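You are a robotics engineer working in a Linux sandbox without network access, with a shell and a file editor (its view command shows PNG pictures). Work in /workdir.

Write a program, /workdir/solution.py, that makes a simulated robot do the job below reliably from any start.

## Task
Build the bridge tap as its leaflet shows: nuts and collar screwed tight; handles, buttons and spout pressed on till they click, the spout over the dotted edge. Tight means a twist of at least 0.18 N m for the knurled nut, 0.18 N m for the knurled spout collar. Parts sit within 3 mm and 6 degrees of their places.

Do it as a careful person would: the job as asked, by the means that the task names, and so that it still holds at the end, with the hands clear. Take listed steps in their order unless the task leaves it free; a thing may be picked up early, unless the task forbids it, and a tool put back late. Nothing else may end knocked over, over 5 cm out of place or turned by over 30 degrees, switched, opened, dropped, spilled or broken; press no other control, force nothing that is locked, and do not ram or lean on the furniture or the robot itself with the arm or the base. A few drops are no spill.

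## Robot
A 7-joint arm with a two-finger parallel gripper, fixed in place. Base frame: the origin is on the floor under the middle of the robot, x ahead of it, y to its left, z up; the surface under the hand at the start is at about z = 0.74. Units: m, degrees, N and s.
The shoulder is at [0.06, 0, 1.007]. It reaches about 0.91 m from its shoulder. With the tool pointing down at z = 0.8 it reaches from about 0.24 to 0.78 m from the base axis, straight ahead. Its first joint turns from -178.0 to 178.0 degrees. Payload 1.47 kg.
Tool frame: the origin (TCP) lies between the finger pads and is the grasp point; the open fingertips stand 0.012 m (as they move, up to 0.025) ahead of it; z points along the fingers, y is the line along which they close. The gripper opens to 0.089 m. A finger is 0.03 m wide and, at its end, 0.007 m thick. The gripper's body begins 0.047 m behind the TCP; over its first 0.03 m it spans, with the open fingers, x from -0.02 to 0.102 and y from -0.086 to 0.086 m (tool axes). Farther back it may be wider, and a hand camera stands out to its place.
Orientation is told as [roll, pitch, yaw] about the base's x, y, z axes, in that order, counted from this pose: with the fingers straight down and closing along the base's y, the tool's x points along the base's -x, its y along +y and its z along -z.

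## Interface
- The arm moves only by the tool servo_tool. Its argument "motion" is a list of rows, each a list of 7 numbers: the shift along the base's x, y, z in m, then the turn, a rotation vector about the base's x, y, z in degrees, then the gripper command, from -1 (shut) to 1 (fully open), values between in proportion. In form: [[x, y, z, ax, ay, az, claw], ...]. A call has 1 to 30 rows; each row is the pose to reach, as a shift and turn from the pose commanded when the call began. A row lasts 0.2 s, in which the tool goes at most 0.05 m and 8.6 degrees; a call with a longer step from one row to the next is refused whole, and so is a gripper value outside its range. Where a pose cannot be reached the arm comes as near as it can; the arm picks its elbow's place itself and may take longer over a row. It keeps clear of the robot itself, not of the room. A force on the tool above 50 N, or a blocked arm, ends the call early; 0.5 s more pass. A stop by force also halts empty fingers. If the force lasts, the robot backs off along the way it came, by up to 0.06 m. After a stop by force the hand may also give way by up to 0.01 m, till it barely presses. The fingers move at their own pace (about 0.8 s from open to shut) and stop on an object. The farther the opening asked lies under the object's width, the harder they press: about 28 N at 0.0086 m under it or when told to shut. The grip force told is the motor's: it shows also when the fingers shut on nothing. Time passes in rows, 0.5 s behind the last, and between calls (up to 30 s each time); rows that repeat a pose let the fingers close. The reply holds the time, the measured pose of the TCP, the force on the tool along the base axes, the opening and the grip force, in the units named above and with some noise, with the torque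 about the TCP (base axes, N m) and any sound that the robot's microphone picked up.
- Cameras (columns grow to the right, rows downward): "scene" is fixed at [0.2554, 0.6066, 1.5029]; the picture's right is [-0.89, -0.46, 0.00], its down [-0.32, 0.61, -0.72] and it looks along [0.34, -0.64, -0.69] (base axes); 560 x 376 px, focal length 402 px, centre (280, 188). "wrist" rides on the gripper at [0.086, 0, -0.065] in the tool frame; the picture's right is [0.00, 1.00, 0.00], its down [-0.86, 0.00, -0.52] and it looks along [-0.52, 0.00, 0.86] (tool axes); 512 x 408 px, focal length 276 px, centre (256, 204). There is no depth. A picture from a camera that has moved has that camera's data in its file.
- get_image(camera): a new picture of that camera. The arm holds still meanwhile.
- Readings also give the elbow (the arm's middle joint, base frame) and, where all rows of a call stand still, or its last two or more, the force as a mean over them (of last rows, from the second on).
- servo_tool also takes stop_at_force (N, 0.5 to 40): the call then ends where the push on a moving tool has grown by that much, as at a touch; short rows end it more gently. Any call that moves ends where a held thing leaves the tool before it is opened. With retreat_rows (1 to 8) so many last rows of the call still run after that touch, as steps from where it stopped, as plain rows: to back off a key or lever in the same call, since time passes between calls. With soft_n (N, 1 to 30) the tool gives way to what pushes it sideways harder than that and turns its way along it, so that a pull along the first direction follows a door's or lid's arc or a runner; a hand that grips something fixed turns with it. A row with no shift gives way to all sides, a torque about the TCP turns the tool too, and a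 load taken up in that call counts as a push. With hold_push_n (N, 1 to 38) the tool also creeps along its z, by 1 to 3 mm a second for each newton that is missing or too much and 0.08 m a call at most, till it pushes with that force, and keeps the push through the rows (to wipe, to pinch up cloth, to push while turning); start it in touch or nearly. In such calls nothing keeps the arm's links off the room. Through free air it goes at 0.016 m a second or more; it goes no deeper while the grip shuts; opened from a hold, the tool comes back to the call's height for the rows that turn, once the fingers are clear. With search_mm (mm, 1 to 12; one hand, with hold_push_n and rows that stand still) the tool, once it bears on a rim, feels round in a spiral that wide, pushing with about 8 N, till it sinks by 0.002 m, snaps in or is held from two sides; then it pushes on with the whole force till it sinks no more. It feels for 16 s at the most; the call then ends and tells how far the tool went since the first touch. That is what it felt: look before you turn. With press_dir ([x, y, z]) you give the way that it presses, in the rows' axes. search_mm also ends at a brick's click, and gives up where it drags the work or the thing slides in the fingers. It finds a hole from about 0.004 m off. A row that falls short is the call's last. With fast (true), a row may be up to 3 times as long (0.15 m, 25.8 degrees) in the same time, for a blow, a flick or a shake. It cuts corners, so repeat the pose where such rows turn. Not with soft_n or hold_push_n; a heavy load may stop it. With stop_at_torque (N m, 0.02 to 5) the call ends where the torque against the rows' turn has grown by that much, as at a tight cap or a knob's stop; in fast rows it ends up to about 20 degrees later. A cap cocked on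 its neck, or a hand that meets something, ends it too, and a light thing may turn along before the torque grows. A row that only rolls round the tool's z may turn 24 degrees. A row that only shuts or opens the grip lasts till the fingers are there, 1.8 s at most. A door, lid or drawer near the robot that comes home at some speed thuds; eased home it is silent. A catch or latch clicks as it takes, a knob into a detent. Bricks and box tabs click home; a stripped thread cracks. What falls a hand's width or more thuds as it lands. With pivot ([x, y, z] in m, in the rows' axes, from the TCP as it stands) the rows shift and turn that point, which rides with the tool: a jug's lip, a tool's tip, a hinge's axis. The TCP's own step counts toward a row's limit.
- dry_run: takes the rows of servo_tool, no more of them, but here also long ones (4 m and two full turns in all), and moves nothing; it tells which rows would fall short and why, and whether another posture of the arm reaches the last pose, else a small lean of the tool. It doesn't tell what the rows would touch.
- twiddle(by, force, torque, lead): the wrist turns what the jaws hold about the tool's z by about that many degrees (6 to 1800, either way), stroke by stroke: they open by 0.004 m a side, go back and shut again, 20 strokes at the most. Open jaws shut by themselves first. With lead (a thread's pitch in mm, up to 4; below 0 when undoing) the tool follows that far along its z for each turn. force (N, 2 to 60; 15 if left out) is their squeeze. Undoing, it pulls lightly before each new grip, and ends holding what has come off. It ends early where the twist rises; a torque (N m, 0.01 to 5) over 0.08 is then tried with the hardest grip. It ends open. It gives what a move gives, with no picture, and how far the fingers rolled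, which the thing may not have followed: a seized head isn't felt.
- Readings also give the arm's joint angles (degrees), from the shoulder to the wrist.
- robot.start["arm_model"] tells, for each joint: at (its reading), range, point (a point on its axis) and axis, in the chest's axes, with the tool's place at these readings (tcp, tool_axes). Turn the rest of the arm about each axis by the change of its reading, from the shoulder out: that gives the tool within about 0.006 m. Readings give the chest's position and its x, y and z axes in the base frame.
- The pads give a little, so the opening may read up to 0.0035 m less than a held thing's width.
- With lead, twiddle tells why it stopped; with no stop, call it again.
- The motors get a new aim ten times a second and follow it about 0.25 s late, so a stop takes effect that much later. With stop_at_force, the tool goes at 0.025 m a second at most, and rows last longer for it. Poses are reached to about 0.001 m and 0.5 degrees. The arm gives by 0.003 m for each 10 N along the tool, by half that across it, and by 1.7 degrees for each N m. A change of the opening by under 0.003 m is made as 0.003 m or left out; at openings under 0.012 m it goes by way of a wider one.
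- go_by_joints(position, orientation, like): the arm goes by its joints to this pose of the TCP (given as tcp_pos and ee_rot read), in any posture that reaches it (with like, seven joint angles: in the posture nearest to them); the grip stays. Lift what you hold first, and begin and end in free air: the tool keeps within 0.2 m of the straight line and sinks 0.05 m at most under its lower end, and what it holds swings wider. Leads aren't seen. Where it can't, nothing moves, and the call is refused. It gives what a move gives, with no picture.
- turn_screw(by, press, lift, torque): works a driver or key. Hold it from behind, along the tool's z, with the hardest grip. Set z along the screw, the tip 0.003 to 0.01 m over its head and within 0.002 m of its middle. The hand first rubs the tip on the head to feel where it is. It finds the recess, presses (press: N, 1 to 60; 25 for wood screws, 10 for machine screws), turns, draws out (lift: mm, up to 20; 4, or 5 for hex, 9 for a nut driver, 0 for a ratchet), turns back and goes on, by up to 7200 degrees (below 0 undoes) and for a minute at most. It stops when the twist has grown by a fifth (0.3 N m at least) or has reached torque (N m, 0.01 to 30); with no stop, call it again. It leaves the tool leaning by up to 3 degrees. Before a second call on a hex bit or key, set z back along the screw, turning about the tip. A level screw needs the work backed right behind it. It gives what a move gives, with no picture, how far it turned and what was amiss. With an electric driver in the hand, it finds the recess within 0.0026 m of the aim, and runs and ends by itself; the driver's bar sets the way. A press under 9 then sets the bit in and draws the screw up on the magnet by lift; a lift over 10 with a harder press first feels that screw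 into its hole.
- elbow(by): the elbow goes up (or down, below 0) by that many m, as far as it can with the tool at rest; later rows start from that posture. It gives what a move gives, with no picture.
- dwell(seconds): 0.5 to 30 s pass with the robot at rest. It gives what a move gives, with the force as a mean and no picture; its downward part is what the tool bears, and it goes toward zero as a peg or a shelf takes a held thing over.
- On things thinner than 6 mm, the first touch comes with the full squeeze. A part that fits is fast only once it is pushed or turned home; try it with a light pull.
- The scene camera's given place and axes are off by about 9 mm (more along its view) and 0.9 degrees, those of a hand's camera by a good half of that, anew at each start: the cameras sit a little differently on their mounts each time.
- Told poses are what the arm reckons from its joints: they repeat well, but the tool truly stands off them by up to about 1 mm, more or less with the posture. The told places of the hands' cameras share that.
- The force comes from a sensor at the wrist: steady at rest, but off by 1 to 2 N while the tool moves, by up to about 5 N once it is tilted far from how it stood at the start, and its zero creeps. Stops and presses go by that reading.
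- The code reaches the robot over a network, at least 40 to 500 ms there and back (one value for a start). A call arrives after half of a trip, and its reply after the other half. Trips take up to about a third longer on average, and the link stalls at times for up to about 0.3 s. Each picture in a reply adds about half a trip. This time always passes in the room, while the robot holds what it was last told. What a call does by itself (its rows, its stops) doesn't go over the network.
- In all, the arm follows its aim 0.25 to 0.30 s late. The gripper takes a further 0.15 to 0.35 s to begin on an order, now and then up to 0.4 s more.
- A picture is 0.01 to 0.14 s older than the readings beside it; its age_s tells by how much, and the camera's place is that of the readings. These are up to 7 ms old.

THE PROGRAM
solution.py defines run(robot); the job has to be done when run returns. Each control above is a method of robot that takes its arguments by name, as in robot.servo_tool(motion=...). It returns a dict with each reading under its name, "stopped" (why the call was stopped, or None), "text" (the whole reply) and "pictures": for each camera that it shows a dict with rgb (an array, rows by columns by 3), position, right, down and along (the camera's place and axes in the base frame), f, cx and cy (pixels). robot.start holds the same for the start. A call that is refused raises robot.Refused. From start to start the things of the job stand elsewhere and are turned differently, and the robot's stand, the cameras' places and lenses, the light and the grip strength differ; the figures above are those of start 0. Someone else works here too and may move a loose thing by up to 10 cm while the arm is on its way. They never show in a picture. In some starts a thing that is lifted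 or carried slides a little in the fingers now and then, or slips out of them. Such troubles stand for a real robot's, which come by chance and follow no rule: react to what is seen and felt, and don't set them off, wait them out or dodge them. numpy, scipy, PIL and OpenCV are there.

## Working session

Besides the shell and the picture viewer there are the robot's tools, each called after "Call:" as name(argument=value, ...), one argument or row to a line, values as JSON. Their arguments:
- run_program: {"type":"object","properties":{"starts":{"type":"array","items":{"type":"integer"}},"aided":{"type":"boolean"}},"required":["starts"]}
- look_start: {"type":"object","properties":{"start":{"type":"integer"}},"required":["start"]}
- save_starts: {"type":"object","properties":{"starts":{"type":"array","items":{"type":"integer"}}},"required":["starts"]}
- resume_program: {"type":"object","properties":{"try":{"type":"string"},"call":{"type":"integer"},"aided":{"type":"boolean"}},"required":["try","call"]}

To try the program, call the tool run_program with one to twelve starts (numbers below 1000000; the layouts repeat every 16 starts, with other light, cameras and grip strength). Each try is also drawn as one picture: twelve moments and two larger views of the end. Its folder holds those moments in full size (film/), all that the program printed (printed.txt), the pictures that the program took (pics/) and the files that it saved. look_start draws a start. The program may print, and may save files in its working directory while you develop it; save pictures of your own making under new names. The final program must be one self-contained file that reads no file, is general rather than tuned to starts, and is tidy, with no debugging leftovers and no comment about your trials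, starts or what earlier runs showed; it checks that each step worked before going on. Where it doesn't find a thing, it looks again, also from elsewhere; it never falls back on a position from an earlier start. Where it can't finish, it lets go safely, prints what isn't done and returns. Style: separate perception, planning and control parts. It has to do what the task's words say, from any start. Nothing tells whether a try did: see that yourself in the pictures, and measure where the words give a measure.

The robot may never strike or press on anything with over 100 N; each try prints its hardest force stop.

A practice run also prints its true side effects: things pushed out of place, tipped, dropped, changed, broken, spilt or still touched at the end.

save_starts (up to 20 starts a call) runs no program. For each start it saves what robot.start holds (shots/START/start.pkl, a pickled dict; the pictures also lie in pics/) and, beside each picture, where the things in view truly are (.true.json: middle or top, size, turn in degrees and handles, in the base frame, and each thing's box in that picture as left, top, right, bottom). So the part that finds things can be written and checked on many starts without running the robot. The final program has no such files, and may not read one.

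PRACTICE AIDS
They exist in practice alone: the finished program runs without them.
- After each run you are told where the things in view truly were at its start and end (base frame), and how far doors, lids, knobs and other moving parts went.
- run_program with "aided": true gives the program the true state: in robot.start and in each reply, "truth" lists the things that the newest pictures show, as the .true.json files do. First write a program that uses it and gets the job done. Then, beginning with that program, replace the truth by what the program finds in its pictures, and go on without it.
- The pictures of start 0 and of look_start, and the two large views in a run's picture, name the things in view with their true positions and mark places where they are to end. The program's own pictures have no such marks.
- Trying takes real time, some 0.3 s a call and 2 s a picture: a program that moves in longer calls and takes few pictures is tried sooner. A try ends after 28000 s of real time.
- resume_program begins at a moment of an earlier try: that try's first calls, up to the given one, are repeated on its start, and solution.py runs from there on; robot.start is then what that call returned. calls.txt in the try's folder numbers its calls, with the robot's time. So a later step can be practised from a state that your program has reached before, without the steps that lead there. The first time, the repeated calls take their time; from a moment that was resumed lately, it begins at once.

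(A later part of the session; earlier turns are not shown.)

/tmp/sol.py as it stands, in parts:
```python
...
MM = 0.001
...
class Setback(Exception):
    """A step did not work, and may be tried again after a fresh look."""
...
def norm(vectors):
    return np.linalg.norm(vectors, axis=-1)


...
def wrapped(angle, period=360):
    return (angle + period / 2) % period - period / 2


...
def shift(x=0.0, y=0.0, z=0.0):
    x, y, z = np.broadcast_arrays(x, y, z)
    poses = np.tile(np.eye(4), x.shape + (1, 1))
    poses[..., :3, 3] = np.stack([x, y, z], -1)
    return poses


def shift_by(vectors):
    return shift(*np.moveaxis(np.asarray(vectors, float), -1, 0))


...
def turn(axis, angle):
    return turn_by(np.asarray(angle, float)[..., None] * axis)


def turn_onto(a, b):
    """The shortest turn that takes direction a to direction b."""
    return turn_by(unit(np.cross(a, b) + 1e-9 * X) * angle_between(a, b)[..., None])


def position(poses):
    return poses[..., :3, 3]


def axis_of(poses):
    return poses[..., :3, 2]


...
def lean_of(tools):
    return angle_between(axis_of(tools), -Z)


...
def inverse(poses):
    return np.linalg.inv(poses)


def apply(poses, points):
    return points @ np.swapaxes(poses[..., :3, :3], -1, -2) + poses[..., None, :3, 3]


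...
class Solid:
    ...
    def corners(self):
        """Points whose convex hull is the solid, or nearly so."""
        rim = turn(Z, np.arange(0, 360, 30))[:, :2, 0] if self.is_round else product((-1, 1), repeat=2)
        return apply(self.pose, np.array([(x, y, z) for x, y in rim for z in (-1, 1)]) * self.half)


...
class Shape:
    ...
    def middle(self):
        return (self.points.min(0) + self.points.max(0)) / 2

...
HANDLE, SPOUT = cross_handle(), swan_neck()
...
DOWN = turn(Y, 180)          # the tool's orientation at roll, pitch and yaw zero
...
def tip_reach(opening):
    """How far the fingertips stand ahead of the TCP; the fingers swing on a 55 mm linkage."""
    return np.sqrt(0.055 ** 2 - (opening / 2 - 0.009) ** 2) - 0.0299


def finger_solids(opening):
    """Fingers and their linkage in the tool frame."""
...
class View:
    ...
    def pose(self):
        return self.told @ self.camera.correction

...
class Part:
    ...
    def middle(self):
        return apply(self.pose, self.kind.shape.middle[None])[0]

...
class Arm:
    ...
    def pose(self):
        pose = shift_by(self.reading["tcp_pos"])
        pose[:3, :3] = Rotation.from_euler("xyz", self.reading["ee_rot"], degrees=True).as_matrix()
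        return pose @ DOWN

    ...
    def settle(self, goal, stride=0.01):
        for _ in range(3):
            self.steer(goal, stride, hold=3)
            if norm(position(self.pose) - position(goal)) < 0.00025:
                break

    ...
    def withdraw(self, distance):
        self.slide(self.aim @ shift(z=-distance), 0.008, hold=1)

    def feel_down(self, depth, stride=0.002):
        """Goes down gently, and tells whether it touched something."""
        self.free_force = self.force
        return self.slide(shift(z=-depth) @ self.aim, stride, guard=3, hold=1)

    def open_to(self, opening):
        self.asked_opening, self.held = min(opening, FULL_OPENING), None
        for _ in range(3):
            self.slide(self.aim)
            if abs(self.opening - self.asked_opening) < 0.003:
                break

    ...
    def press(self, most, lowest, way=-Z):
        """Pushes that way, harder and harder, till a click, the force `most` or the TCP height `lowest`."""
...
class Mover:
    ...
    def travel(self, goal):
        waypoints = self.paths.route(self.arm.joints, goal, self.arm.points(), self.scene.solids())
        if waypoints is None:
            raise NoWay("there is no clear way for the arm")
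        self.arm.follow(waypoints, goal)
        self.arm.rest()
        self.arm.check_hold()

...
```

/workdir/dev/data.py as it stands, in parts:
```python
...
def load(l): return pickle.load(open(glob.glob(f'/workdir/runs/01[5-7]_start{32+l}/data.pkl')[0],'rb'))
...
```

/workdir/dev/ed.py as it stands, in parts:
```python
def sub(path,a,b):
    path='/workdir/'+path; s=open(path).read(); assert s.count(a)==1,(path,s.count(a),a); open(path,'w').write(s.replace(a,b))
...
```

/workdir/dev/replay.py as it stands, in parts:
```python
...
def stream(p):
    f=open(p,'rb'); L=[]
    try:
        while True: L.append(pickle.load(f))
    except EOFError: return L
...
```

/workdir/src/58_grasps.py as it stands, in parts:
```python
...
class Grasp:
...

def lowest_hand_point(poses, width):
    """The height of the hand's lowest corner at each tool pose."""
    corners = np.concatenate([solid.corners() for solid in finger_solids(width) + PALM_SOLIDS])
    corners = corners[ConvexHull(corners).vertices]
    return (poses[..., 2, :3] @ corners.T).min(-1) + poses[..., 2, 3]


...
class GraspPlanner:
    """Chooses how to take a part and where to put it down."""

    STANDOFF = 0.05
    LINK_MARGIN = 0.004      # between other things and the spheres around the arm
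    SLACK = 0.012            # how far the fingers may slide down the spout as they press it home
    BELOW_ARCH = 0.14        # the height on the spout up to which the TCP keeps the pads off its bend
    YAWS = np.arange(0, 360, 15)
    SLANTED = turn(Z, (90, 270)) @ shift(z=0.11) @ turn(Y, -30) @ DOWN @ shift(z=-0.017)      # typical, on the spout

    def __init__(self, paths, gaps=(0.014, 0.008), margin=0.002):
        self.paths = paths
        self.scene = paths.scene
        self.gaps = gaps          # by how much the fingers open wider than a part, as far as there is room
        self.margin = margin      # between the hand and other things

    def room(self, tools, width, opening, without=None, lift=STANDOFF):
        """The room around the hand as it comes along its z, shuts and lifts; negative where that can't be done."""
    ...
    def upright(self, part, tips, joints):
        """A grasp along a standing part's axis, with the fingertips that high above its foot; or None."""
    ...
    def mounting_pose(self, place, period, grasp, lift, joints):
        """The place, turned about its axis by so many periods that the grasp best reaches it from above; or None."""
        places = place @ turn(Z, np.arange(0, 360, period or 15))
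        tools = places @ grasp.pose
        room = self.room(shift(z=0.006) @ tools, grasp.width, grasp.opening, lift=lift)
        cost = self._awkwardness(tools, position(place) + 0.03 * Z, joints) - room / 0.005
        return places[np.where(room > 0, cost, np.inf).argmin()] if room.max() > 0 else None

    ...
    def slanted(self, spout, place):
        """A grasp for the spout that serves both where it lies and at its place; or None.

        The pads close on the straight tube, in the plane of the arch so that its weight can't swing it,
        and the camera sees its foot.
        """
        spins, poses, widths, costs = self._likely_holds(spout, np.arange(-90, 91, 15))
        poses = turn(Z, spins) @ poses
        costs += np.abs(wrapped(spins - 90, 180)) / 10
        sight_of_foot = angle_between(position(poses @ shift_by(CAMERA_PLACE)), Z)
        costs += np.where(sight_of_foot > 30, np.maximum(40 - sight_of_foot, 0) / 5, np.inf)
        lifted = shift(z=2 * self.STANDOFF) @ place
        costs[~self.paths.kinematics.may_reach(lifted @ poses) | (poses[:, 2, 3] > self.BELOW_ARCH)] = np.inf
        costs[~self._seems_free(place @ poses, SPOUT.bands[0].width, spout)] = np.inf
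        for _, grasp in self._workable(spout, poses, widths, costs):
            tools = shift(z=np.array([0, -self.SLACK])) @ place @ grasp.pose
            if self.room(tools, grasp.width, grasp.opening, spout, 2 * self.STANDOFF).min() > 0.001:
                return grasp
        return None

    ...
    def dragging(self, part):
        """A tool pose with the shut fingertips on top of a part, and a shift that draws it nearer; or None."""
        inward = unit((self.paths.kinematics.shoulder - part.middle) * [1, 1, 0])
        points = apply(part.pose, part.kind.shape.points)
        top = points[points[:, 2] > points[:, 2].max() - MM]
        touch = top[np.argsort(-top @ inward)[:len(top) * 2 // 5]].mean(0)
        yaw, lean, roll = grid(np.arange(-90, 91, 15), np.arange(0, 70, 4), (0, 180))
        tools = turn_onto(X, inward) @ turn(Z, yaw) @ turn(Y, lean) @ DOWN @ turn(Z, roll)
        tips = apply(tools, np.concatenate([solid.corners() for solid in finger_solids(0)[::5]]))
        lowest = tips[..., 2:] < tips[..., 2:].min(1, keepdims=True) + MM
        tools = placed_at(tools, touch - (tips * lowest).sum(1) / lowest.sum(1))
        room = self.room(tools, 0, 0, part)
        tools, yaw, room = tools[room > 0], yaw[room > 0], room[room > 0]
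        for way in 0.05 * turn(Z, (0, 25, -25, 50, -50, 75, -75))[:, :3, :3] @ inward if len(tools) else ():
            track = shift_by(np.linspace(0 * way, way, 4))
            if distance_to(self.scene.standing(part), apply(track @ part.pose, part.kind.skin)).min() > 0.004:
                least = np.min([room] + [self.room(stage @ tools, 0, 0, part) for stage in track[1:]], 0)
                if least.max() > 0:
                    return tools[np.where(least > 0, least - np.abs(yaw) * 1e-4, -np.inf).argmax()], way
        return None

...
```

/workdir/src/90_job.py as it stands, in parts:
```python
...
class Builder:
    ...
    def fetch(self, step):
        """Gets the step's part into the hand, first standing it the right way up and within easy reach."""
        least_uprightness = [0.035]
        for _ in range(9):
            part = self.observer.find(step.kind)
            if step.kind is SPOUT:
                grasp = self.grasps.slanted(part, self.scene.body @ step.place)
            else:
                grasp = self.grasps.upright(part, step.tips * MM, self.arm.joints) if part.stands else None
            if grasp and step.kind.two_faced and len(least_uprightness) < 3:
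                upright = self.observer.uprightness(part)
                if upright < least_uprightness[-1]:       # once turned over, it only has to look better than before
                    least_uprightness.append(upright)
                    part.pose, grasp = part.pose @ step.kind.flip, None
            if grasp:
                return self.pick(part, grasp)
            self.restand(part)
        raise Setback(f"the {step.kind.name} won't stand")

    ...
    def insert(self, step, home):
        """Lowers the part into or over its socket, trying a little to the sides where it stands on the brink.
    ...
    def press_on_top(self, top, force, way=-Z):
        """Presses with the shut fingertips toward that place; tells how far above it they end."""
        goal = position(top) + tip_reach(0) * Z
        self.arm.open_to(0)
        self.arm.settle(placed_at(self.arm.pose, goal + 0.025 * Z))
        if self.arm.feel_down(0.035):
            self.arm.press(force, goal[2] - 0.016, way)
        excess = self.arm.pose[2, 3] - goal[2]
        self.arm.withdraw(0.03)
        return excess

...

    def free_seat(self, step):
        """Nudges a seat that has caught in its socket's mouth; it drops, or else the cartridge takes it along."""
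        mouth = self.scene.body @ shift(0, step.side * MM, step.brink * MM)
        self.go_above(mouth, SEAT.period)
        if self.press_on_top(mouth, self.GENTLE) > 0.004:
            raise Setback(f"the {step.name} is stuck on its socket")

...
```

```bash
cd /workdir; cat src/38_scene.py src/34_body.py
```

```text
def fit_plate(shape, views, pose, reaches, spreads, solids):
    """The pose of a flat rectangle refined on its rim, and the share of the rim that was found."""
    rim = shape.creases.any(1)

    def rim_matches(trial, reach):
        return [match_edges(view, shape.points[rim], shape.creases[rim], trial, reach, solids) for view in views]

    values, share = fit_edges(rim_matches, lambda values: nudged(pose, values), spreads, reaches)
    return nudged(pose, values), share


def find_leaflet(views, board, solids):
    """Looks behind the board for a leaning sheet that is paper inside and wood in front; gives its foot's pose."""
    x, y, yaw = grid(np.arange(0.13, 0.3, 0.01), np.arange(-0.24, 0.241, 0.012), np.arange(-12, 13, 3))
    feet = board @ shift(x, y, -BOARD_THICKNESS) @ turn(Z, yaw)
    inside = apply(LEAFLET_LEAN, np.stack(grid(np.linspace(-0.135, 0.135, 5), np.linspace(-0.197, 0.197, 7), 0), -1))
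    outside = apply(LEAFLET_LEAN, np.stack(np.c_[grid(np.linspace(-0.135, 0.135, 7), (-0.223, 0.223), 0),
                                                grid(-0.163, np.linspace(-0.197, 0.197, 9), 0)], -1))
    score = 0
    for view in views:
        paper = blurred(view.finishes[CHROME] - 0.2 * view.free, 2) * view.uncovered(solids)
        for sign, points in ((1, inside), (-1, outside)):
            score += sign * sample(paper, view.project(apply(feet, points))).sum(1)
    return feet[score.argmax()]


def level_map(views, images, cells, solids):
    """The images laid onto the cells and averaged, nearer views counting more; and how well each cell is seen."""
    total, seen = 0, 0
    for view, image in zip(views, images):
        layers = np.dstack([image, view.free * view.uncovered(solids)])
        values, weights = np.moveaxis(sample(layers, view.project(cells)), -1, 0)
        weights = weights * (0.3 / norm(cells - position(view.pose))) ** 2
        total, seen = total + weights * values, seen + weights
    return total / np.maximum(seen, 1e-6), seen


def find_cloths(views, board, solids):
    """Boxes around the big blue patches beside the board."""
    size = 0.01
    x, y = np.meshgrid(np.arange(-0.6, 0.6, size), np.arange(-0.8, 0.8, size), indexing="ij")
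    local = np.stack([x, y, 0 * x], -1)
    blue, seen = level_map(views, [view.finishes[BLUE] for view in views], apply(board, local), solids)
    labels, count = ndimage.label(ndimage.binary_opening((blue > 0.3) & (seen > 0), np.ones((4, 4))))
    patches = [local[labels == label] / MM for label in range(1, count + 1)]
    return [box(*np.transpose([patch.min(0) - 12, patch.max(0) + [12, 12, 90]])).moved(board) for patch in patches]


@dataclass(eq=False)
class Part:
    kind: Kind
    pose: np.ndarray
    belief: float = np.inf                            # log odds that something lies there; infinite if it was put there
    share: float = 1.0                                # of its edges that was found in place
    evidence: dict = field(default_factory=dict)      # for each kind that it was compared with
    views: list = field(default_factory=list)         # from close by

    @property
    def solids(self):
        return moved(self.kind.solids, self.pose)

    @property
    def middle(self):
        return apply(self.pose, self.kind.shape.middle[None])[0]

    @property
    def stands(self):
        return tilt_of(self.pose) < 1

    def promise(self, kind):
        """Rough log odds that a close look will show it to be of that kind."""
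        if kind is self.kind:
            return min(self.belief, 1.5)
        if kind not in self.evidence:
            return -np.inf
        lead = self.evidence[self.kind] - self.evidence[kind]
        return min(self.belief, 1.5) - (6 if self.views else 2) - max(lead, 0) / 25


class Scene:
    """What is known of the workplace."""

    LEAST_EVIDENCE = 30
    LEAST_SHARE = 0.27       # of a part's edges that must be found in place

    def __init__(self):
        self.body = None
        self.board = None
        self.surroundings = []
        self.loose = []
        self.mounted = []            # parts whose poses are given in the body's frame
        self.bare = []               # points where a part was looked for in vain
        self.keep_out = []           # solids around where the spout may be, as long as that isn't known
        self.unknown_below = NOMINAL_BOARD_HEIGHT + 0.27

    def ground(self):
        """The table, the board and the body's slab."""
        if self.board is None:
            return []
        return [box((-1500, 1500), (-1500, 1500), (-100, -BOARD_THICKNESS / MM)).moved(self.board),
                box((-125, 125), (-370, 370), (-40, 0)).moved(self.board), BODY_SOLIDS[0].moved(self.body)]

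    def tap(self):
        """The body with what is mounted on it."""
        return moved(BODY_SOLIDS + [solid for part in self.mounted for solid in part.solids], self.body)

    def fixtures(self):
        spouts = [solid for part in self.loose if part.kind is SPOUT for solid in part.solids]
        return self.tap() + moved(STAND_SOLIDS, self.board) + self.surroundings + spouts

    def standing(self, without=None):
        """Everything that stands on the ground, but for one loose part."""
        if self.board is None:
            return []
        return (self.tap() + moved(STAND_SOLIDS, self.board) + self.surroundings
                + [solid for part in self.loose if part is not without for solid in part.solids])

    def solids(self, without=None):
        return self.ground()[:2] + self.standing(without) + self.keep_out

    def forget(self, part):
        self.loose = [other for other in self.loose if other is not part]

    def map_fixtures(self, views):
        """Finds the board, the spout on its stand, the leaflet and any cloth."""
        solids = moved(BODY_SOLIDS + STAND_SOLIDS + moved(SPOUT.solids, SPOUT_ON_STAND), self.body)
        self.board, _ = fit_plate(BOARD_TOP, views, self.body, (10, 6, 3, 2), [0.01, 0.01, 1e-4, 0.01, 0.01, 2], solids)
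        sheet, _ = fit_plate(LEAFLET_SHEET, views, find_leaflet(views, self.board, solids) @ LEAFLET_LEAN,
                             (10, 7, 5, 3, 2), [0.01, 0.01, 0.003, 0.5, 0.5, 2], solids)
        leaflet = moved(LEAFLET_SOLIDS, sheet @ inverse(LEAFLET_LEAN))
        self.surroundings = leaflet + find_cloths(views, self.board, solids + leaflet)
        self.loose = [Part(SPOUT, self.board @ SPOUT_ON_STAND)]

    def map_parts(self, views, hiding=(), least_seen=0.2):
        """Forgets the small parts whose places the pictures show bare, and takes in those that are new."""
        if not views:
            return
        size = 0.003
        x, y = np.meshgrid(np.arange(-0.34, 0.34, size), np.arange(-0.56, 0.56, size), indexing="ij")
        cells = apply(self.board, np.stack([x, y, 0 * x + 0.005], -1))
        fixtures = self.fixtures() + list(hiding)
        foreign, seen = level_map(views, [view.foreign for view in views], cells, fixtures)
        seen = seen > least_seen
        foreign = blurred(foreign * seen, 0.006 / size)
        for part in self.loose:
            near = norm((cells - part.middle)[..., :2]) < 0.014
            if part.kind is not SPOUT and near.any() and seen[near].all() and foreign[near].max() < 0.15:
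                self.forget(part)
        peaks = (foreign == ndimage.maximum_filter(foreign, 7)) & (foreign > 0.36)
        for spot in cells[peaks][np.argsort(-foreign[peaks])]:
            showing = sorted((view for view in views if view.shows(spot[None], fixtures)[0]),
                             key=lambda view: norm(position(view.pose) - spot))
            for _ in range(2):
                part = showing and not self._explains(spot, showing) and self.identify(showing[:3], spot)
                if not part or part.share < self.LEAST_SHARE and norm(position(showing[0].pose) - spot) < 0.24:
                    break
                self.loose.append(part)

    def _explains(self, spot, views):
        """Whether one of the cameras sees a known part in front of the spot."""
        distances = np.arange(-0.02, 0.06, 0.004)[:, None]
        rays = np.array([spot + distances * unit(position(view.pose) - spot) for view in views])
        return distance_to([solid for part in self.loose for solid in part.solids], rays).min() < 0.005

    def identify(self, views, spot, kinds=SMALL_KINDS):
        """The part near the spot that best explains what the known parts leave unexplained; or None."""
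        known = [solid for part in self.loose if part.kind is not SPOUT and norm(part.middle - spot) < 0.1
                 for solid in part.solids]
        views, standing, found = [view.without(known) for view in views], self.standing(), []
        for _ in range(2):
            fits = {kind: recognise(kind, views, spot, self.ground()) for kind in kinds}
            scores = {kind: score for kind, (_, score) in fits.items()}
            for kind in sorted(kinds, key=scores.get, reverse=True)[:3]:
                part = Part(kind, fits[kind][0], evidence=scores)
                sunk = -distance_to(standing, apply(part.pose, kind.skin)).min()
                if scores[kind] > self.LEAST_EVIDENCE and sunk < 0.012 and distance_to(standing, part.middle) > 0.003:
                    part.share = fit_part(kind, views, part.pose, [0.001] * 3 + [4] * 3, solids=standing)[1]
                    part.belief = self._belief(part, len(views))
                    found.append(part)
            best = max(found, key=lambda part: part.evidence[part.kind] * part.share, default=None)
            if best is None or best.share > self.LEAST_SHARE:
                break
            spot = best.middle
        return best

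    def _belief(self, part, view_count):
        """Weighs a find's fit against what breeds false ones: a single view, and the clutter beside open board."""
        fullness = part.evidence[part.kind] * MM / part.kind.shape.outlines.length.mean()
        off_board = np.clip(self.ground()[1].distance(part.middle * [1, 1, 0] + self.board[2, 3] * Z), 0, 0.13)
        by_fixture = distance_to(self.fixtures(), part.middle) < 0.02
        in_vain = sum(norm(point - part.middle) < 0.025 for point in self.bare)
        return (3.7 * part.share + 1.8 * fullness
                - 24 * off_board - 2.4 * by_fixture - 2.7 * (view_count == 1) - 2.5 * in_vain)

    def refine(self, part, views):
        """Fits a loose part's pose closely; one that is nearly upright is taken to stand on the ground."""
        kind, solids = part.kind, self.standing(part)
        if kind is SPOUT:
            return self._refine_spout(part, views, solids)
        if not part.stands:
            part.pose, _ = fit_part(kind, views, part.pose, [0.001] * 3 + [4] * 3, solids=solids)
        levels = np.array([solid.pose[2, 3] + solid.half[2] for solid in self.ground()])
        level = levels[np.abs(levels - part.pose[2, 3]).argmin()]
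        if tilt_of(part.pose) < 10 and abs(level - part.pose[2, 3]) < 0.004:
            upright = placed_at(turn(Z, yaw_of(part.pose)), part.middle * [1, 1, 0] + level * Z)
            spreads = [0.002, 0.002, 1e-4, 0.001, 0.001, 4 if kind.period else 0.001]
            part.pose, _ = fit_part(kind, views, upright, spreads, (3, 2, 1.5), solids)

    def _refine_spout(self, spout, views, solids):
        """A spout that seems to lie flat is taken to do so, unless that suits the pictures clearly less well."""
        level, free, reaches = [0.003, 0.003, 1e-4, 0.001, 0.001, 2], [0.003] * 3 + [2] * 3, (8, 5, 3, 2, 1.5)
        spout.pose, share = fit_part(SPOUT, views, spout.pose, level if spout.stands else free, reaches, solids)
        if abs(spout.pose[2, 1]) > 0.98:
            flat = (shift_by(spout.middle) @ turn(Z, yaw_of(spout.pose)) @ turn(X, 90.7 * np.sign(spout.pose[2, 1]))
                    @ shift_by(-SPOUT.shape.middle))
            for pose in resting(SPOUT, flat[None], self.ground()):
                pose, flat_share = fit_part(SPOUT, views, pose, level, reaches, solids)
                if flat_share > share - 0.08:
                    spout.pose, share = pose, flat_share + 0.08

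def colour_spots(view, colour):
    """Centres and areas, in pixels, of the red or the blue spots in a picture."""
    red, green, blue = np.moveaxis(view.smooth + 0.04, -1, 0)
    mask = (red > 1.55 * green) & (green < 1.25 * blue) if colour == RED else (blue > 1.4 * red) & (blue > 1.15 * green)
    _, _, stats, centres = cv2.connectedComponentsWithStats(mask.astype(np.uint8))
    areas = stats[1:, cv2.CC_STAT_AREA]
    return centres[1:][areas > 12], areas[areas > 12]


def body_matches(views, pose, reach, solids=()):
    solids = [solid.moved(pose) for solid in BODY_SOLIDS] + list(solids)
    return [match_edges(view, *BODY_EDGES, pose, reach, solids) for view in views]


def fit_body(views, pose, reaches, spreads, solids=()):
    """The body's pose, shifted and turned about z to suit the pictures, and the share of its edges found."""
    def pose_of(values):
        return nudged(pose, [*values[:3], 0, 0, values[3]])

    values, share = fit_edges(lambda trial, reach: body_matches(views, trial, reach, solids), pose_of, spreads, reaches)
    return pose_of(values), share


def find_body(views, height):
    """Looks for a red and a blue dot the right distance apart with the body's edges around them."""
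    spots = {colour: [] for colour in DOTS}
    for colour, view in product(DOTS, views):
        for spot in view.on_level(colour_spots(view, colour)[0], height + DOTS[colour][2]):
            if all(norm(spot - known) > 0.008 for known, _ in spots[colour]):
                spots[colour].append((spot, view))
    best, best_share = None, 0.3
    for (red, red_view), (blue, blue_view) in product(spots[RED], spots[BLUE]):
        span = red - blue
        if abs(norm(span) - norm(DOTS[RED] - DOTS[BLUE])) < 0.022:
            pose = (shift_by((red + blue) / 2) @ turn(Z, np.degrees(np.arctan2(-span[0], span[1])))
                    @ shift_by(-(DOTS[RED] + DOTS[BLUE]) / 2))
            share = np.mean([fit_body([view], pose, (6, 4, 2, 1.5), (0.008, 0.008, 0.008, 3))[1]
                             for view in {red_view, blue_view}])
            if share > best_share:
                best, best_share = pose, share
    return best


def calibrate(camera, views, body):
    """Fits the camera's mounting together with the body's pose; returns that pose and the share of edges found.

    The dots give a first fit and the body's edges the fine one. Pictures from an upright tool can't
    tell the camera's place along the tool, so the fingertips are used for that.
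    """
    spreads = np.array([0.005] * 3 + [0.6] * 3 + [0.01] * 3 + [2])
    along_tool = (inverse(views[0].told) @ views[0].tool)[:3, 2]

    def pose_of(values):
        camera.correction = nudged(np.eye(4), values[:6])
        return nudged(body, [*values[6:9], 0, 0, values[9]])

    spots = [(view, DOTS[colour], colour_spots(view, colour)[0]) for view in views for colour in DOTS
             if view.shows(apply(body, DOTS[colour][None]), moved(BODY_SOLIDS[1:], body))[0]]

    def dot_misses(scaled):
        pose = pose_of(scaled * spreads)
        misses = [found - view.project(apply(pose, dot)) for view, dot, found in spots if len(found)]
        return np.array([miss[norm(miss).argmin()] for miss in misses]).reshape(-1, 2)

    scaled = np.zeros(len(spreads))
    for reach in (30, 15, 8, 5):
        trust = np.exp(-(norm(dot_misses(scaled))[:, None] / reach) ** 2 / 2) / 2
        scaled = least_squares(lambda trial: np.r_[(trust * dot_misses(trial)).ravel(), trial], scaled).x
    start = scaled * spreads
    start += fit_edges(lambda pose, reach: body_matches(views, pose, reach),
                       lambda values: pose_of(start + values), spreads, (6, 4, 3))[0]

    def finger_matches(reach):
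        return [replace(match_edges(view, *fingertip_edges(view.opening), view.tool, reach), anchor=view.tool)
                for view in views]

    def finger_fit(values):
        pose_of(values)
        return sum(np.sum(match.weights * np.exp(-match.misses(None) ** 2 / 2)) for match in finger_matches(2))

    start = max((start + np.r_[offset * along_tool, 0, 0, 0, 0, 0, -offset, 0]
                 for offset in np.arange(-0.02, 0.02, 0.0007)), key=finger_fit)
    values, share = fit_edges(lambda pose, reach: body_matches(views, pose, reach) + finger_matches(reach),
                              lambda values: pose_of(start + values), spreads, (3, 2, 1.5, 1.5))
    return pose_of(start + values), share
```

```bash
cd /workdir/dev; cat > t_swing.py <<'E'
from replay import *
import gc
for p in sorted(glob.glob('/workdir/runs/0[23]*_start*')):
    try:
        S=stream(p+'/shots.pkl') if os.path.exists(p+'/shots.pkl') else pickle.load(open(p+'/data.pkl','rb'))['shots']
    except Exception as e: continue
    last=-99
    for s in S:
        if s.get('held') and s['held'][0]=='spout' and s['tag'].endswith('hover_over') and s['call']>last+12:
            last=s['call']; G=inverse(s['held'][1]); T=[t for t in s['truth'] or [] if 'swan' in t['name']]
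            zs=np.arange(0,.2,.0005); pts=apply(s['held'][1],zs[:,None]*Z); tip=tip_reach(.02)
            inside=(abs(pts[:,0])<.015)&(pts[:,2]<tip)&(pts[:,2]>tip-.037)
            print(p[-12:],'L%d'%(int(p.split('start')[1])%16),'lean %.0f spin %.0f contact %.0f..%.0f (%.0f)'%(lean_of(G),np.degrees(np.arctan2(G[1,1],G[0,1])),zs[inside].min()*1e3,zs[inside].max()*1e3,np.ptp(zs[inside])*1e3), 'tilt',T and T[0]['tilt'], T and ((np.array(T[0]['centre'])-apply(s['tool']@s['held'][1],SPOUT.shape.middle[None])[0])*1e3).round(0))
    del S; gc.collect()
E
OMP_NUM_THREADS=1 timeout 550 python3 t_swing.py
```

```text
/020_start50 L2 lean 45 spin 180 contact 90..131 (41) tilt 1 [ 0. -1.  1.]
/020_start55 L7 lean 45 spin 180 contact 90..131 (41) tilt 1 [ 1. -0.  4.]
/020_start56 L8 lean 45 spin 180 contact 90..131 (41) tilt 1 [1. 0. 5.]
/021_start72 L8 lean 45 spin 180 contact 99..117 (18) tilt 0 [1. 1. 2.]
/021_start75 L11 lean 45 spin 180 contact 90..131 (41) tilt 1 [ 1. -0.  2.]
/021_start76 L12 lean 45 spin 180 contact 102..117 (15) tilt 0 [ 1.  1. -1.]
/021_start77 L13 lean 30 spin 180 contact 101..140 (39) tilt 0 [1. 1. 1.]
/023_start84 L4 lean 30 spin 180 contact 101..140 (39) tilt 4 [ 0. -2. -1.]
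/023_start89 L9 lean 30 spin 180 contact 101..140 (39) tilt 0 [ 1. -1.  1.]
/023_start94 L14 lean 45 spin 180 contact 99..116 (16) tilt 0 [1. 0. 1.]
025_start100 L4 lean 30 spin 180 contact 101..140 (39) tilt 1 [ 1. -2.  2.]
025_start100 L4 lean 45 spin 180 contact 102..116 (13) tilt 26 [ 2. -8. -1.]
025_start100 L4 lean 45 spin 180 contact 99..116 (16) tilt 0 [0. 2. 3.]
025_start101 L5 lean 45 spin 180 contact 90..131 (41) tilt 4 [ 0. -3.  0.]
025_start103 L7 lean 30 spin 180 contact 101..140 (39) tilt 1 [-2. -3.  1.]
025_start103 L7 lean 45 spin 180 contact 99..116 (16) tilt 1 [1. 0. 3.]
/025_start96 L0 lean 30 spin 180 contact 101..140 (39) tilt 0 [ 0. -1.  1.]
/025_start96 L0 lean 45 spin 180 contact 102..116 (13) tilt 0 [0. 1. 3.]
/025_start96 L0 lean 45 spin -0 contact 99..116 (16) tilt 0 [ 0. -1.  3.]
/025_start98 L2 lean 45 spin 180 contact 108..148 (40) tilt 0 [ 1. -1.  1.]
/025_start98 L2 lean 45 spin 180 contact 116..133 (16) tilt 0 [1. 1. 2.]
/025_start99 L3 lean 45 spin 180 contact 90..131 (41) tilt 0 [ 1. -2.  1.]
/025_start99 L3 lean 60 spin 180 contact 138..150 (11) tilt 3 [1. 3. 6.]
/025_start99 L3 lean 45 spin 180 contact 116..133 (16) tilt 1 [0. 1. 3.]
032_start129 L1 lean 45 spin 180 contact 108..148 (40) tilt 1 [1. 0. 1.]
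032_start130 L2 lean 30 spin 180 contact 101..140 (39) tilt 3 [  0.   2. -18.]
032_start130 L2 lean 45 spin 180 contact 90..123 (32) tilt 3 [ 1. -3.  1.]
032_start130 L2 lean 45 spin 180 contact 99..116 (16) tilt 4 [ 1. -2. -5.]
032_start130 L2 lean 45 spin 180 contact 99..116 (16) tilt 0 [0. 1. 2.]
032_start131 L3 lean 45 spin 180 contact 90..131 (41) tilt 1 [ 0. -0.  2.]
032_start131 L3 lean 45 spin 180 contact 99..116 (16) tilt 1 [1. 1. 2.]
032_start132 L4 lean 30 spin 180 contact 101..140 (39) tilt 3 [ 0. -2. -2.]
032_start132 L4 lean 45 spin 180 contact 99..116 (16) tilt 0 [1. 0. 2.]
032_start132 L4 lean 45 spin 180 contact 99..116 (16) tilt 3 [ 0. -2. -1.]
032_start132 L4 lean 60 spin 180 contact 148..168 (20) tilt 12 [0. 6. 7.]
032_start132 L4 lean 45 spin 180 contact 99..116 (16) tilt 1 [0. 2. 3.]
032_start135 L7 lean 30 spin 180 contact 101..140 (39) tilt 1 [ 0. -0.  1.]
032_start135 L7 lean 45 spin 180 contact 99..116 (16) tilt 1 [-0. -1.  2.]
033_start143 L15 lean 45 spin 180 contact 99..116 (16) tilt 7 [ 1. -4.  2.]
033_start143 L15 lean 60 spin 180 contact 148..168 (20) tilt 13 [-1. 10.  8.]
033_start143 L15 lean 45 spin 180 contact 99..116 (16) tilt 0 [1. 1. 2.]
033_start147 L3 lean 45 spin 180 contact 90..131 (41) tilt 1 [ 0. -1.  0.]
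033_start147 L3 lean 60 spin 180 contact 148..168 (20) tilt 15 [ 0. 12.  7.]
033_start147 L3 lean 60 spin 180 contact 148..168 (20) tilt 16 [-1. 15.  8.]
033_start147 L3 lean 45 spin 180 contact 99..116 (16) tilt 0 [-0.  1.  2.]
033_start148 L4 lean 30 spin 180 contact 101..140 (39) tilt 1 [  1.  -0. -17.]
033_start148 L4 lean 45 spin 180 contact 99..116 (16) tilt 0 [0. 1. 1.]
033_start150 L6 lean 45 spin 180 contact 97..138 (42) tilt 0 [ 0. -1.  2.]
033_start150 L6 lean 60 spin 180 contact 148..168 (20) tilt 20 [-2. 20. 10.]
033_start150 L6 lean 45 spin 180 contact 99..116 (16) tilt 1 [1. 2. 1.]
033_start151 L7 lean 30 spin 180 contact 101..140 (39) tilt 0 [-0. -1.  1.]
033_start151 L7 lean 45 spin 180 contact 106..123 (18) tilt 0 [1. 0. 2.]
035_start160 L0 lean 30 spin 180 contact 101..140 (39) tilt 0 [0. 0. 1.]
035_start165 L5 lean 45 spin 180 contact 90..131 (41) tilt 1 [1. 1. 2.]
035_start165 L5 lean 45 spin 180 contact 102..116 (13) tilt 27 [ 1. -6. -2.]
035_start165 L5 lean 45 spin 180 contact 99..116 (16) tilt 0 [1. 1. 1.]
035_start169 L9 lean 30 spin 180 contact 101..140 (39) tilt 0 [ 1. -1.  1.]
035_start169 L9 lean 45 spin 180 contact 106..123 (18) tilt 0 [ 1.  1. -6.]
035_start170 L10 lean 60 spin 15 contact 121..132 (11) tilt 1 [-0. -0.  1.]
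035_start170 L10 lean 30 spin -0 contact 101..118 (16) tilt 0 [-1.  2.  0.]
035_start171 L11 lean 45 spin 180 contact 90..131 (41) tilt 3 [ 1. -2.  1.]
035_start172 L12 lean 60 spin 180 contact 121..132 (11) tilt 1 [1. 1. 2.]
035_start172 L12 lean 45 spin 180 contact 102..116 (13) tilt 26 [ 1. -7. -1.]
035_start172 L12 lean 45 spin 180 contact 99..116 (16) tilt 1 [1. 0. 1.]
035_start174 L14 lean 45 spin 180 contact 102..116 (13) tilt 4 [1. 0. 2.]
035_start186 L10 lean 30 spin -0 contact 101..118 (16) tilt 42 [ -2. -13.  -6.]
035_start186 L10 lean 30 spin -0 contact 88..100 (12) tilt 59 [ -3. -21. -20.]
035_start186 L10 lean 30 spin -0 contact 101..118 (16) tilt 0 [-1.  2. -0.]
```

```bash
cd /workdir; cat > /tmp/e.py <<'E'
import sys; sys.path.insert(0,'/workdir/dev')
from ed import *
f='src/58_grasps.py'
sub(f,'''def lowest_hand_point(poses, width):''','''def pad_contact(poses, width):
    """The lowest and the highest point of a part's axis between the pads, for tool poses in the part's frame."""
    heights = np.arange(0, 0.2, MM)
    x, _, z = np.moveaxis(apply(inverse(poses), heights[:, None] * Z), -1, 0)
    between = (np.abs(x) < 0.015) & (z < tip_reach(width)) & (z > tip_reach(width) - 0.037)
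    return np.where(between, heights, 1).min(1), np.where(between, heights, 0).max(1)


def fingertips_on(point, tools):
    """The tool poses, shifted so that the lowest edge or face of the shut fingertips lies on the point."""
    tips = apply(tools, np.concatenate([solid.corners() for solid in finger_solids(0)[::5]]))
    lowest = tips[..., 2:] < tips[..., 2:].min(-2, keepdims=True) + MM
    return shift_by(point - (tips * lowest).sum(-2) / lowest.sum(-2)) @ tools


def lowest_hand_point(poses, width):''')
sub(f,'''    BELOW_ARCH = 0.14        # the height on the spout up to which the TCP keeps the pads off its bend
''','''    BALANCE = 0.128          # the height of the spout's centre of mass
    BEND = 0.15              # the height at which its straight tube ends
''')
sub(f,'shift(z=0.11) @ turn(Y, -30)','shift(z=BALANCE) @ turn(Y, -30)')
sub(f,'''        The pads close on the straight tube, in the plane of the arch so that its weight can't swing it,
        and the camera sees its foot.
''','''        The pads close on the straight tube, in the plane of the arch and near its balance, so that its weight
        can't swing it; and the camera sees its foot.
''')
sub(f,'''        costs += np.abs(wrapped(spins - 90, 180)) / 10
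''','''        low, high = pad_contact(poses, SPOUT.bands[0].width)
        leverage = np.abs((low + high) / 2 - self.BALANCE) / np.maximum(high - low, MM)
        costs += np.abs(wrapped(spins - 90, 180)) / 10 + 2 * leverage * norm(axis_of(spout.pose)[:2])
''')
sub(f,'(poses[:, 2, 3] > self.BELOW_ARCH)]','(high > self.BEND)]')
between(f,'''        tools = turn_onto(X, inward) @''','''        room = self.room(tools, 0, 0, part)''','''        tools = fingertips_on(touch, turn_onto(X, inward) @ turn(Z, yaw) @ turn(Y, lean) @ DOWN @ turn(Z, roll))
''')
f='src/90_job.py'
sub(f,'''        grasp = self.grasps.upright(part, step.tips * MM, self.arm.joints)
        if grasp is None:''','''        grasps = (planner.upright(part, step.tips * MM, self.arm.joints) for planner in self.all_grasps)
        grasp = next(filter(None, grasps), None)
        if grasp is None:''')
between(f,'''        goal = position(top) + tip_reach(0) * Z''','''    def free_seat(self, step):''','''        goal = fingertips_on(position(top), self.arm.pose)
        self.arm.open_to(0)
        self.arm.settle(shift(z=0.025) @ goal)
        if self.arm.feel_down(0.035):
            self.arm.press(force, goal[2, 3] - 0.016, way)
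        excess = self.arm.pose[2, 3] - goal[2, 3]
        self.arm.withdraw(0.03)
        return excess

    def go_above(self, top, period):
        """Brings the hand over that place, turned like it but for a multiple of the period, and leaning least."""
        for lean in (0, 15, -15, 30, -30, 45, -45):
            grasp = Grasp(fingertips_on(np.zeros(3), turn(X, lean) @ DOWN), 0, 0)
            place = self.grasps.mounting_pose(top, period, grasp, self.HOVER, self.arm.joints)
            if place is not None:
                return self.mover.travel(shift(z=self.HOVER) @ place @ grasp.pose)
        raise Setback("the hand has no room to press from above")

''')
E
python3 /tmp/e.py; cat dev/ed.py; python3 dev/build.py /tmp/sol.py; sed -n 1,171p src/10_geometry.py | grep -n "^def \|^class " ; grep -n -A8 "^def apply" src/10_geometry.py
```

```text
def sub(path,a,b):
    path='/workdir/'+path; s=open(path).read(); assert s.count(a)==1,(path,s.count(a),a); open(path,'w').write(s.replace(a,b))
def between(path,a,b,new):
    "replace from the start of a up to (not including) b"
    path='/workdir/'+path; s=open(path).read(); assert s.count(a)==1,(path,s.count(a),a); i=s.index(a); j=s.index(b,i+1) if b else len(s); open(path,'w').write(s[:i]+new+s[j:])
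undefined set()
unused ['_', 'run']
foreign attrs on own objects set()
2631 lines; long: 0
6:def norm(vectors):
10:def unit(vectors):
15:def angle_between(a, b):
19:def wrapped(angle, period=360):
23:def grid(*ranges):
28:def shift(x=0.0, y=0.0, z=0.0):
35:def shift_by(vectors):
39:def turn_by(rotation_vectors):
47:def turn(axis, angle):
51:def turn_onto(a, b):
56:def position(poses):
60:def axis_of(poses):
64:def tilt_of(poses):
68:def lean_of(tools):
72:def yaw_of(poses):
76:def placed_at(poses, points):
81:def inverse(poses):
85:def apply(poses, points):
89:def nudged(poses, steps):
95:def step_between(start, end):
102:def sphere_directions(count):
110:class Solid:
146:def box(xs, ys, zs):
152:def cylinder(radius, zs, x=0, y=0):
157:def moved(solids, pose):
161:def distance_to(solids, points, horizon=0.05):
85:def apply(poses, points):
86-    return points @ np.swapaxes(poses[..., :3, :3], -1, -2) + poses[..., None, :3, 3]
87-
88-
89-def nudged(poses, steps):
90-    """Poses shifted by steps[:3] and turned about their own origins by steps[3:], in base axes."""
91-    steps = np.asarray(steps, float)
92-    return placed_at(turn_by(steps[..., 3:]) @ poses, position(poses) + steps[..., :3])
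93-
```

```bash
cd /workdir/dev; cat > t_y.py <<'E'
from replay import *
S=stream('/workdir/runs/035_start172/shots.pkl')
T=[s for s in S if 1134<s['call']<1156]
print([(s['call'],s['tag']) for s in T])
cv2.imwrite('/workdir/v/a.png',np.vstack([np.hstack([s['rgb'] for s in T[i:i+2]]) for i in(0,2)])[...,::-1])
E
python3 t_y.py
```

```text
[(1140, 'hover_over'), (1145, 'hover_over/relocate_body'), (1148, 'hover_over/relocate_body'), (1153, 'hover_over/relocate_body')]
```

View /workdir/v/a.png

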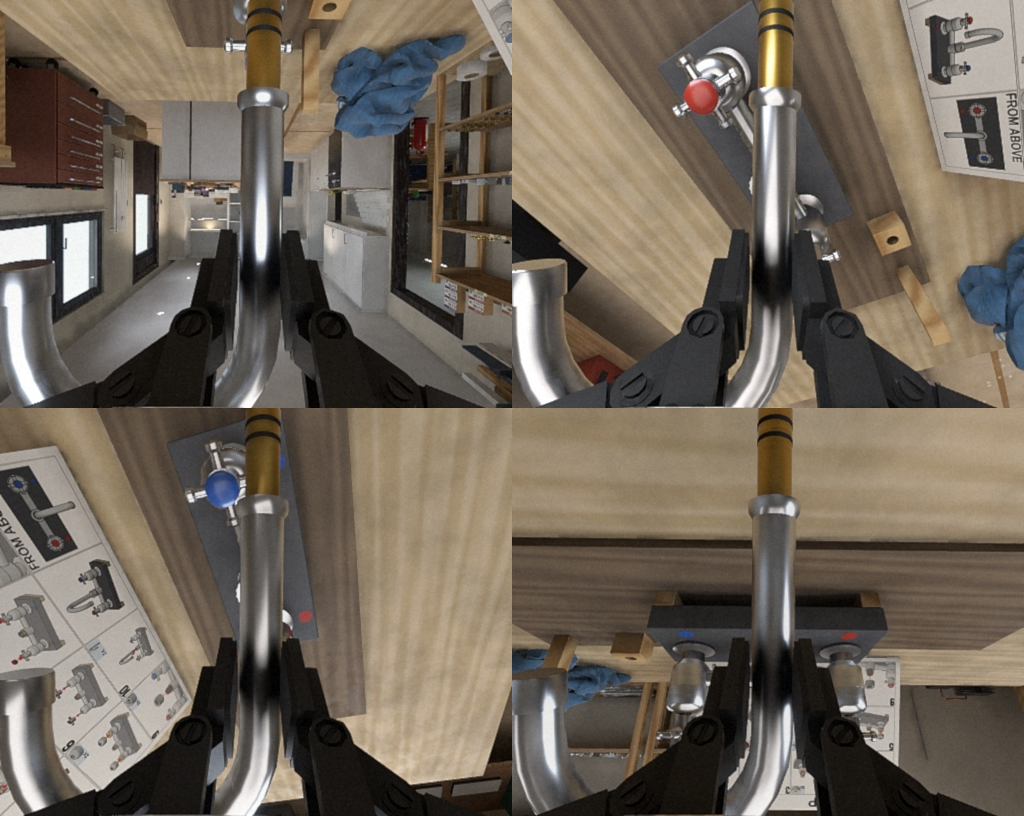

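```bash
cd /workdir; cat src/30_view.py
```

```text
# ======================================================================================
# Perception
# ======================================================================================

def recent_property(method):
    """A property that is kept for the last few objects only, since it takes much memory."""
    return property(lru_cache(maxsize=10)(method))


class Camera:
    """The wrist camera's mounting error: its true pose is the told one times `correction`."""

    def __init__(self):
        self.correction = np.eye(4)


class View:
    """A wrist picture with the tool pose and opening at which it was taken."""

    def __init__(self, picture, camera, tool, opening):
        self.rgb = np.asarray(picture["rgb"], np.uint8)
        self.told = shift_by(picture["position"])
        self.told[:3, :3] = Rotation.from_matrix(
            np.transpose([picture["right"], picture["down"], picture["along"]])).as_matrix()
        self.focal = picture["f"]
        self.centre = np.array([picture["cx"], picture["cy"]]) - 0.5
        self.camera, self.tool, self.opening = camera, tool, opening
        self.blanked = moved(finger_solids(opening), tool)

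    def without(self, solids):
        """The same picture with the solids blanked out, as the fingers are."""
        view = copy(self)
        view.blanked = self.blanked + solids
        return view

    @property
    def pose(self):
        return self.told @ self.camera.correction

    def pixels(self, local):
        """Pixel positions of points given in the camera's frame."""
        return self.centre + self.focal * local[..., :2] / np.maximum(local[..., 2:], 0.01)

    def project(self, points):
        pose = self.pose
        return self.pixels((points - position(pose)) @ pose[:3, :3])

    def on_level(self, pixels, height):
        """Where the rays through the pixels meet a level plane."""
        pose = self.pose
        rays = np.concatenate([(pixels - self.centre) / self.focal, np.ones_like(pixels[..., :1])], -1) @ pose[:3, :3].T
        return position(pose) + rays * ((height - pose[2, 3]) / np.minimum(rays[..., 2:], -0.05))

    def shows(self, points, solids=()):
        """Which points are in the picture, and hidden neither by the fingers nor by the solids."""
        pixels = self.project(points)
        shown = ((pixels > 3) & (pixels < np.array(self.rgb.shape[1::-1]) - 4)).all(-1)
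        offsets = position(self.pose) - points
        rays = points[..., None, :] + offsets[..., None, :] * np.linspace(0.16, 0.97, 50)[:, None] ** 2
        fingers = moved(finger_solids(self.opening), self.tool)
        return shown & (distance_to(fingers + list(solids), rays, 0.005).min(-1) > 0.001)

    @recent_property
    def smooth(self):
        return blurred(self.rgb.astype(np.float32) / 255, 0.7)

    @recent_property
    def free(self):
        """1 where the picture is not blanked out, else 0."""
        return self.uncovered(self.blanked)

    def uncovered(self, solids):
        """1 where the picture shows none of the solids, else 0."""
        mask = np.ones(self.rgb.shape[:2], np.uint8)
        for solid in solids:
            corners = self.project(solid.corners())
            cv2.fillConvexPoly(mask, cv2.convexHull(corners.round().astype(np.int32)), 0)
        return cv2.erode(mask, np.ones((7, 7), np.uint8)).astype(np.float32)

    @recent_property
    def tones(self):
        """Redness and blueness, both counted from the colour of the wood, and brightness; all logarithmic."""
        logs = np.log(blurred(self.smooth, 0.7) + 0.03)
        hues = logs[..., ::2] - logs[..., 1:2]
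        wood = np.array([0.14, -0.19])
        for reach in (0.14, 0.07):
            near = hues[::4, ::4][norm(hues[::4, ::4] - wood) < reach]
            wood = np.median(near, 0) if len(near) > 500 else wood
        return hues[..., 0] - wood[0], hues[..., 1] - wood[1], logs.mean(2)

    @recent_property
    def finishes(self):
        """For each finish, how much each pixel speaks for it (up to 1) or against it (down to -1)."""
        redness, blueness, brightness = self.tones
        red, blue = ramp(redness + 0.4 * blueness, 0.12, 0.32), ramp(blueness - redness, 0.45, 0.7)
        brass = ramp(-blueness, 0.13, 0.3) * (1 - red)
        coloured = np.maximum.reduce([red, blue, brass])
        grey = ramp(blueness - redness, 0.07, 0.19) * (1 - coloured)
        white, black = ramp(brightness, -1.2, -0.7), ramp(-brightness, 1.15, 1.55) * (1 - coloured)
        votes = {HIDDEN: 0 * grey, RED: 2 * red - 1, BLUE: 2 * blue - 1, BRASS: 2 * brass - 1,
                 CHROME: 1.6 * grey - 0.6 - 0.4 * coloured, MIRRORED_WOOD: 0.1 - 0.5 * grey - 0.6 * coloured,
                 WHITE: grey * (0.7 + 1.3 * white) - 1,
                 BLACK: black * (1 + grey) - 1 + 0.4 * grey * (1 - black)}
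        return np.stack([votes[finish] * self.free for finish in sorted(votes)]).astype(np.float16)

    @recent_property
    def foreign(self):
        """From 0 where a pixel looks like the ground around it to 1 where it stands out."""
        window = int(0.045 * self.focal / (self.pose[2, 3] - NOMINAL_BOARD_HEIGHT)) * 2 + 1
        levels = np.clip(np.dstack(self.tones) * [200, 200, 70] + [128, 128, 230], 0, 255).astype(np.uint8)
        ground = cv2.medianBlur(levels, window).astype(np.float32)
        redness, blueness, brightness = np.moveaxis((levels - ground) / [200, 200, 70], -1, 0)
        hue = ramp(np.hypot(redness, blueness), 0.06, 0.16)
        return np.maximum(hue, ramp(-brightness, 0.45, 0.9)).astype(np.float32) * self.free

    @recent_property
    def edges(self):
        """Edges as vectors at twice their angle, about 1 long on a clear edge, for each of BLURS."""
        redness, blueness, _ = self.tones
        channels = np.dstack([np.log(self.smooth.mean(2) + 0.1), 0.9 * redness, 0.9 * blueness]).astype(np.float32)
        dx, dy = (cv2.Sobel(channels, -1, *order, scale=1 / 8) for order in ((1, 0), (0, 1)))
        energy = (dx * dx + dy * dy).sum(2)
        scale = self.free / (0.55 * energy + 0.9 * blurred(energy, 2) + 0.03 ** 2)
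        sharp = np.dstack([(dx * dx - dy * dy).sum(2) * scale, 2 * (dx * dy).sum(2) * scale])
        return [blurred(sharp, blur) * np.hypot(1, blur / 1.6) for blur in BLURS]


BLURS = np.array([0.4, 1.2, 2.2, 3.6])      # pixels


def blurred(image, sigma):
    return cv2.GaussianBlur(image, (0, 0), sigma)


def ramp(values, low, high):
    return np.clip((values - low) / (high - low), 0, 1)


def sample(image, pixels):
    """Values of the image at the pixel positions; zero outside it."""
    flat = np.ascontiguousarray(pixels, np.float32).reshape(-1, pixels.shape[-2], 2)
    values = cv2.remap(image, flat, None, cv2.INTER_LINEAR)
    return values.reshape(pixels.shape[:-1] + image.shape[2:])


@dataclass
class EdgeMatch:
    """Model edge points, and for each the nearby line in a picture on which it should lie."""
    view: View
    points: np.ndarray
    targets: np.ndarray
    normals: np.ndarray
    weights: np.ndarray
    anchor: np.ndarray = None      # the model's pose, if that is known and not to be fitted

    def misses(self, pose):
        pixels = self.view.project(apply(pose if self.anchor is None else self.anchor, self.points))
        return ((pixels - self.targets) * self.normals).sum(1)


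def match_edges(view, points, tangents, pose, reach, solids=None):
    """Searches across each edge of a model, up to `reach` pixels, for the strongest step in colour."""
    if solids is not None:
        shown = view.shows(apply(pose, points), solids)
        points, tangents = points[shown], tangents[shown]
    if not len(points):
        return EdgeMatch(view, points, *np.zeros((2, 0, 2)), np.zeros(0))
    pixels = view.project(apply(pose, points))
    along = unit(view.project(apply(pose, points + MM * tangents)) - pixels)
    normals = along[:, ::-1] * [1, -1]
    offsets = np.arange(-reach - 1, reach + 1.1, 0.5)
    lines = pixels[:, None] + normals[:, None] * offsets[:, None]
    profile = sum(sample(view.smooth, lines + side * along[:, None]) for side in (-1.2, 0, 1.2)) / 3
    steps = norm(profile[:, 2:] - profile[:, :-2]) / (profile[:, 1:-1].mean(2) + 0.25)
    before, middle, after = steps[:, :-2], steps[:, 1:-1], steps[:, 2:]
    merit = np.where((middle >= before) & (middle > after), np.sqrt(middle), 0) * np.exp(-(offsets[2:-2] / reach) ** 2)
    best = np.arange(len(points)), merit.argmax(1)
    bend = np.minimum(before[best] - 2 * middle[best] + after[best], -1e-6)
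    found = offsets[2:-2][best[1]] + np.clip(0.25 * (before[best] - after[best]) / bend, -0.25, 0.25)
    weights = (merit[best] > 0) * middle[best] ** 2 / (middle[best] ** 2 + 0.08 ** 2)
    return EdgeMatch(view, points, pixels + normals * found[:, None], normals, weights)


def fit_edges(match_all, pose_of, spreads, reaches):
    """Finds parameters, near zero by their spreads, at which a model's edges lie on those of the pictures.

    pose_of(parameters) gives the model's pose; match_all(pose, reach) gives its EdgeMatch in each picture.
    Returns the parameters and the share of the visible edges that was found in place.
    """
    spreads = np.asarray(spreads, float)
    scaled = np.zeros(len(spreads))
    for reach in reaches:
        matches = match_all(pose_of(scaled * spreads), reach)
        weights = np.concatenate([match.weights for match in matches])

        def misses(values):
            pose = pose_of(values * spreads)
            return np.concatenate([match.misses(pose) for match in matches])

        base = left = misses(scaled)
        slopes = np.stack([(misses(scaled + 0.01 * step) - base) / 0.01 for step in np.eye(len(scaled))], -1)
        for _ in range(6):
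            trust = weights / (1 + (left / (0.3 * reach + 0.1)) ** 2) ** 2
            change = -np.linalg.solve(slopes.T @ (slopes * trust[:, None]) + 2 * np.eye(len(scaled)),
                                      slopes.T @ (trust * base) + 2 * scaled)
            left = base + slopes @ change
        scaled = scaled + change
    return scaled * spreads, np.sum(weights * (np.abs(left) < 0.8)) / max(len(left), 1)
```

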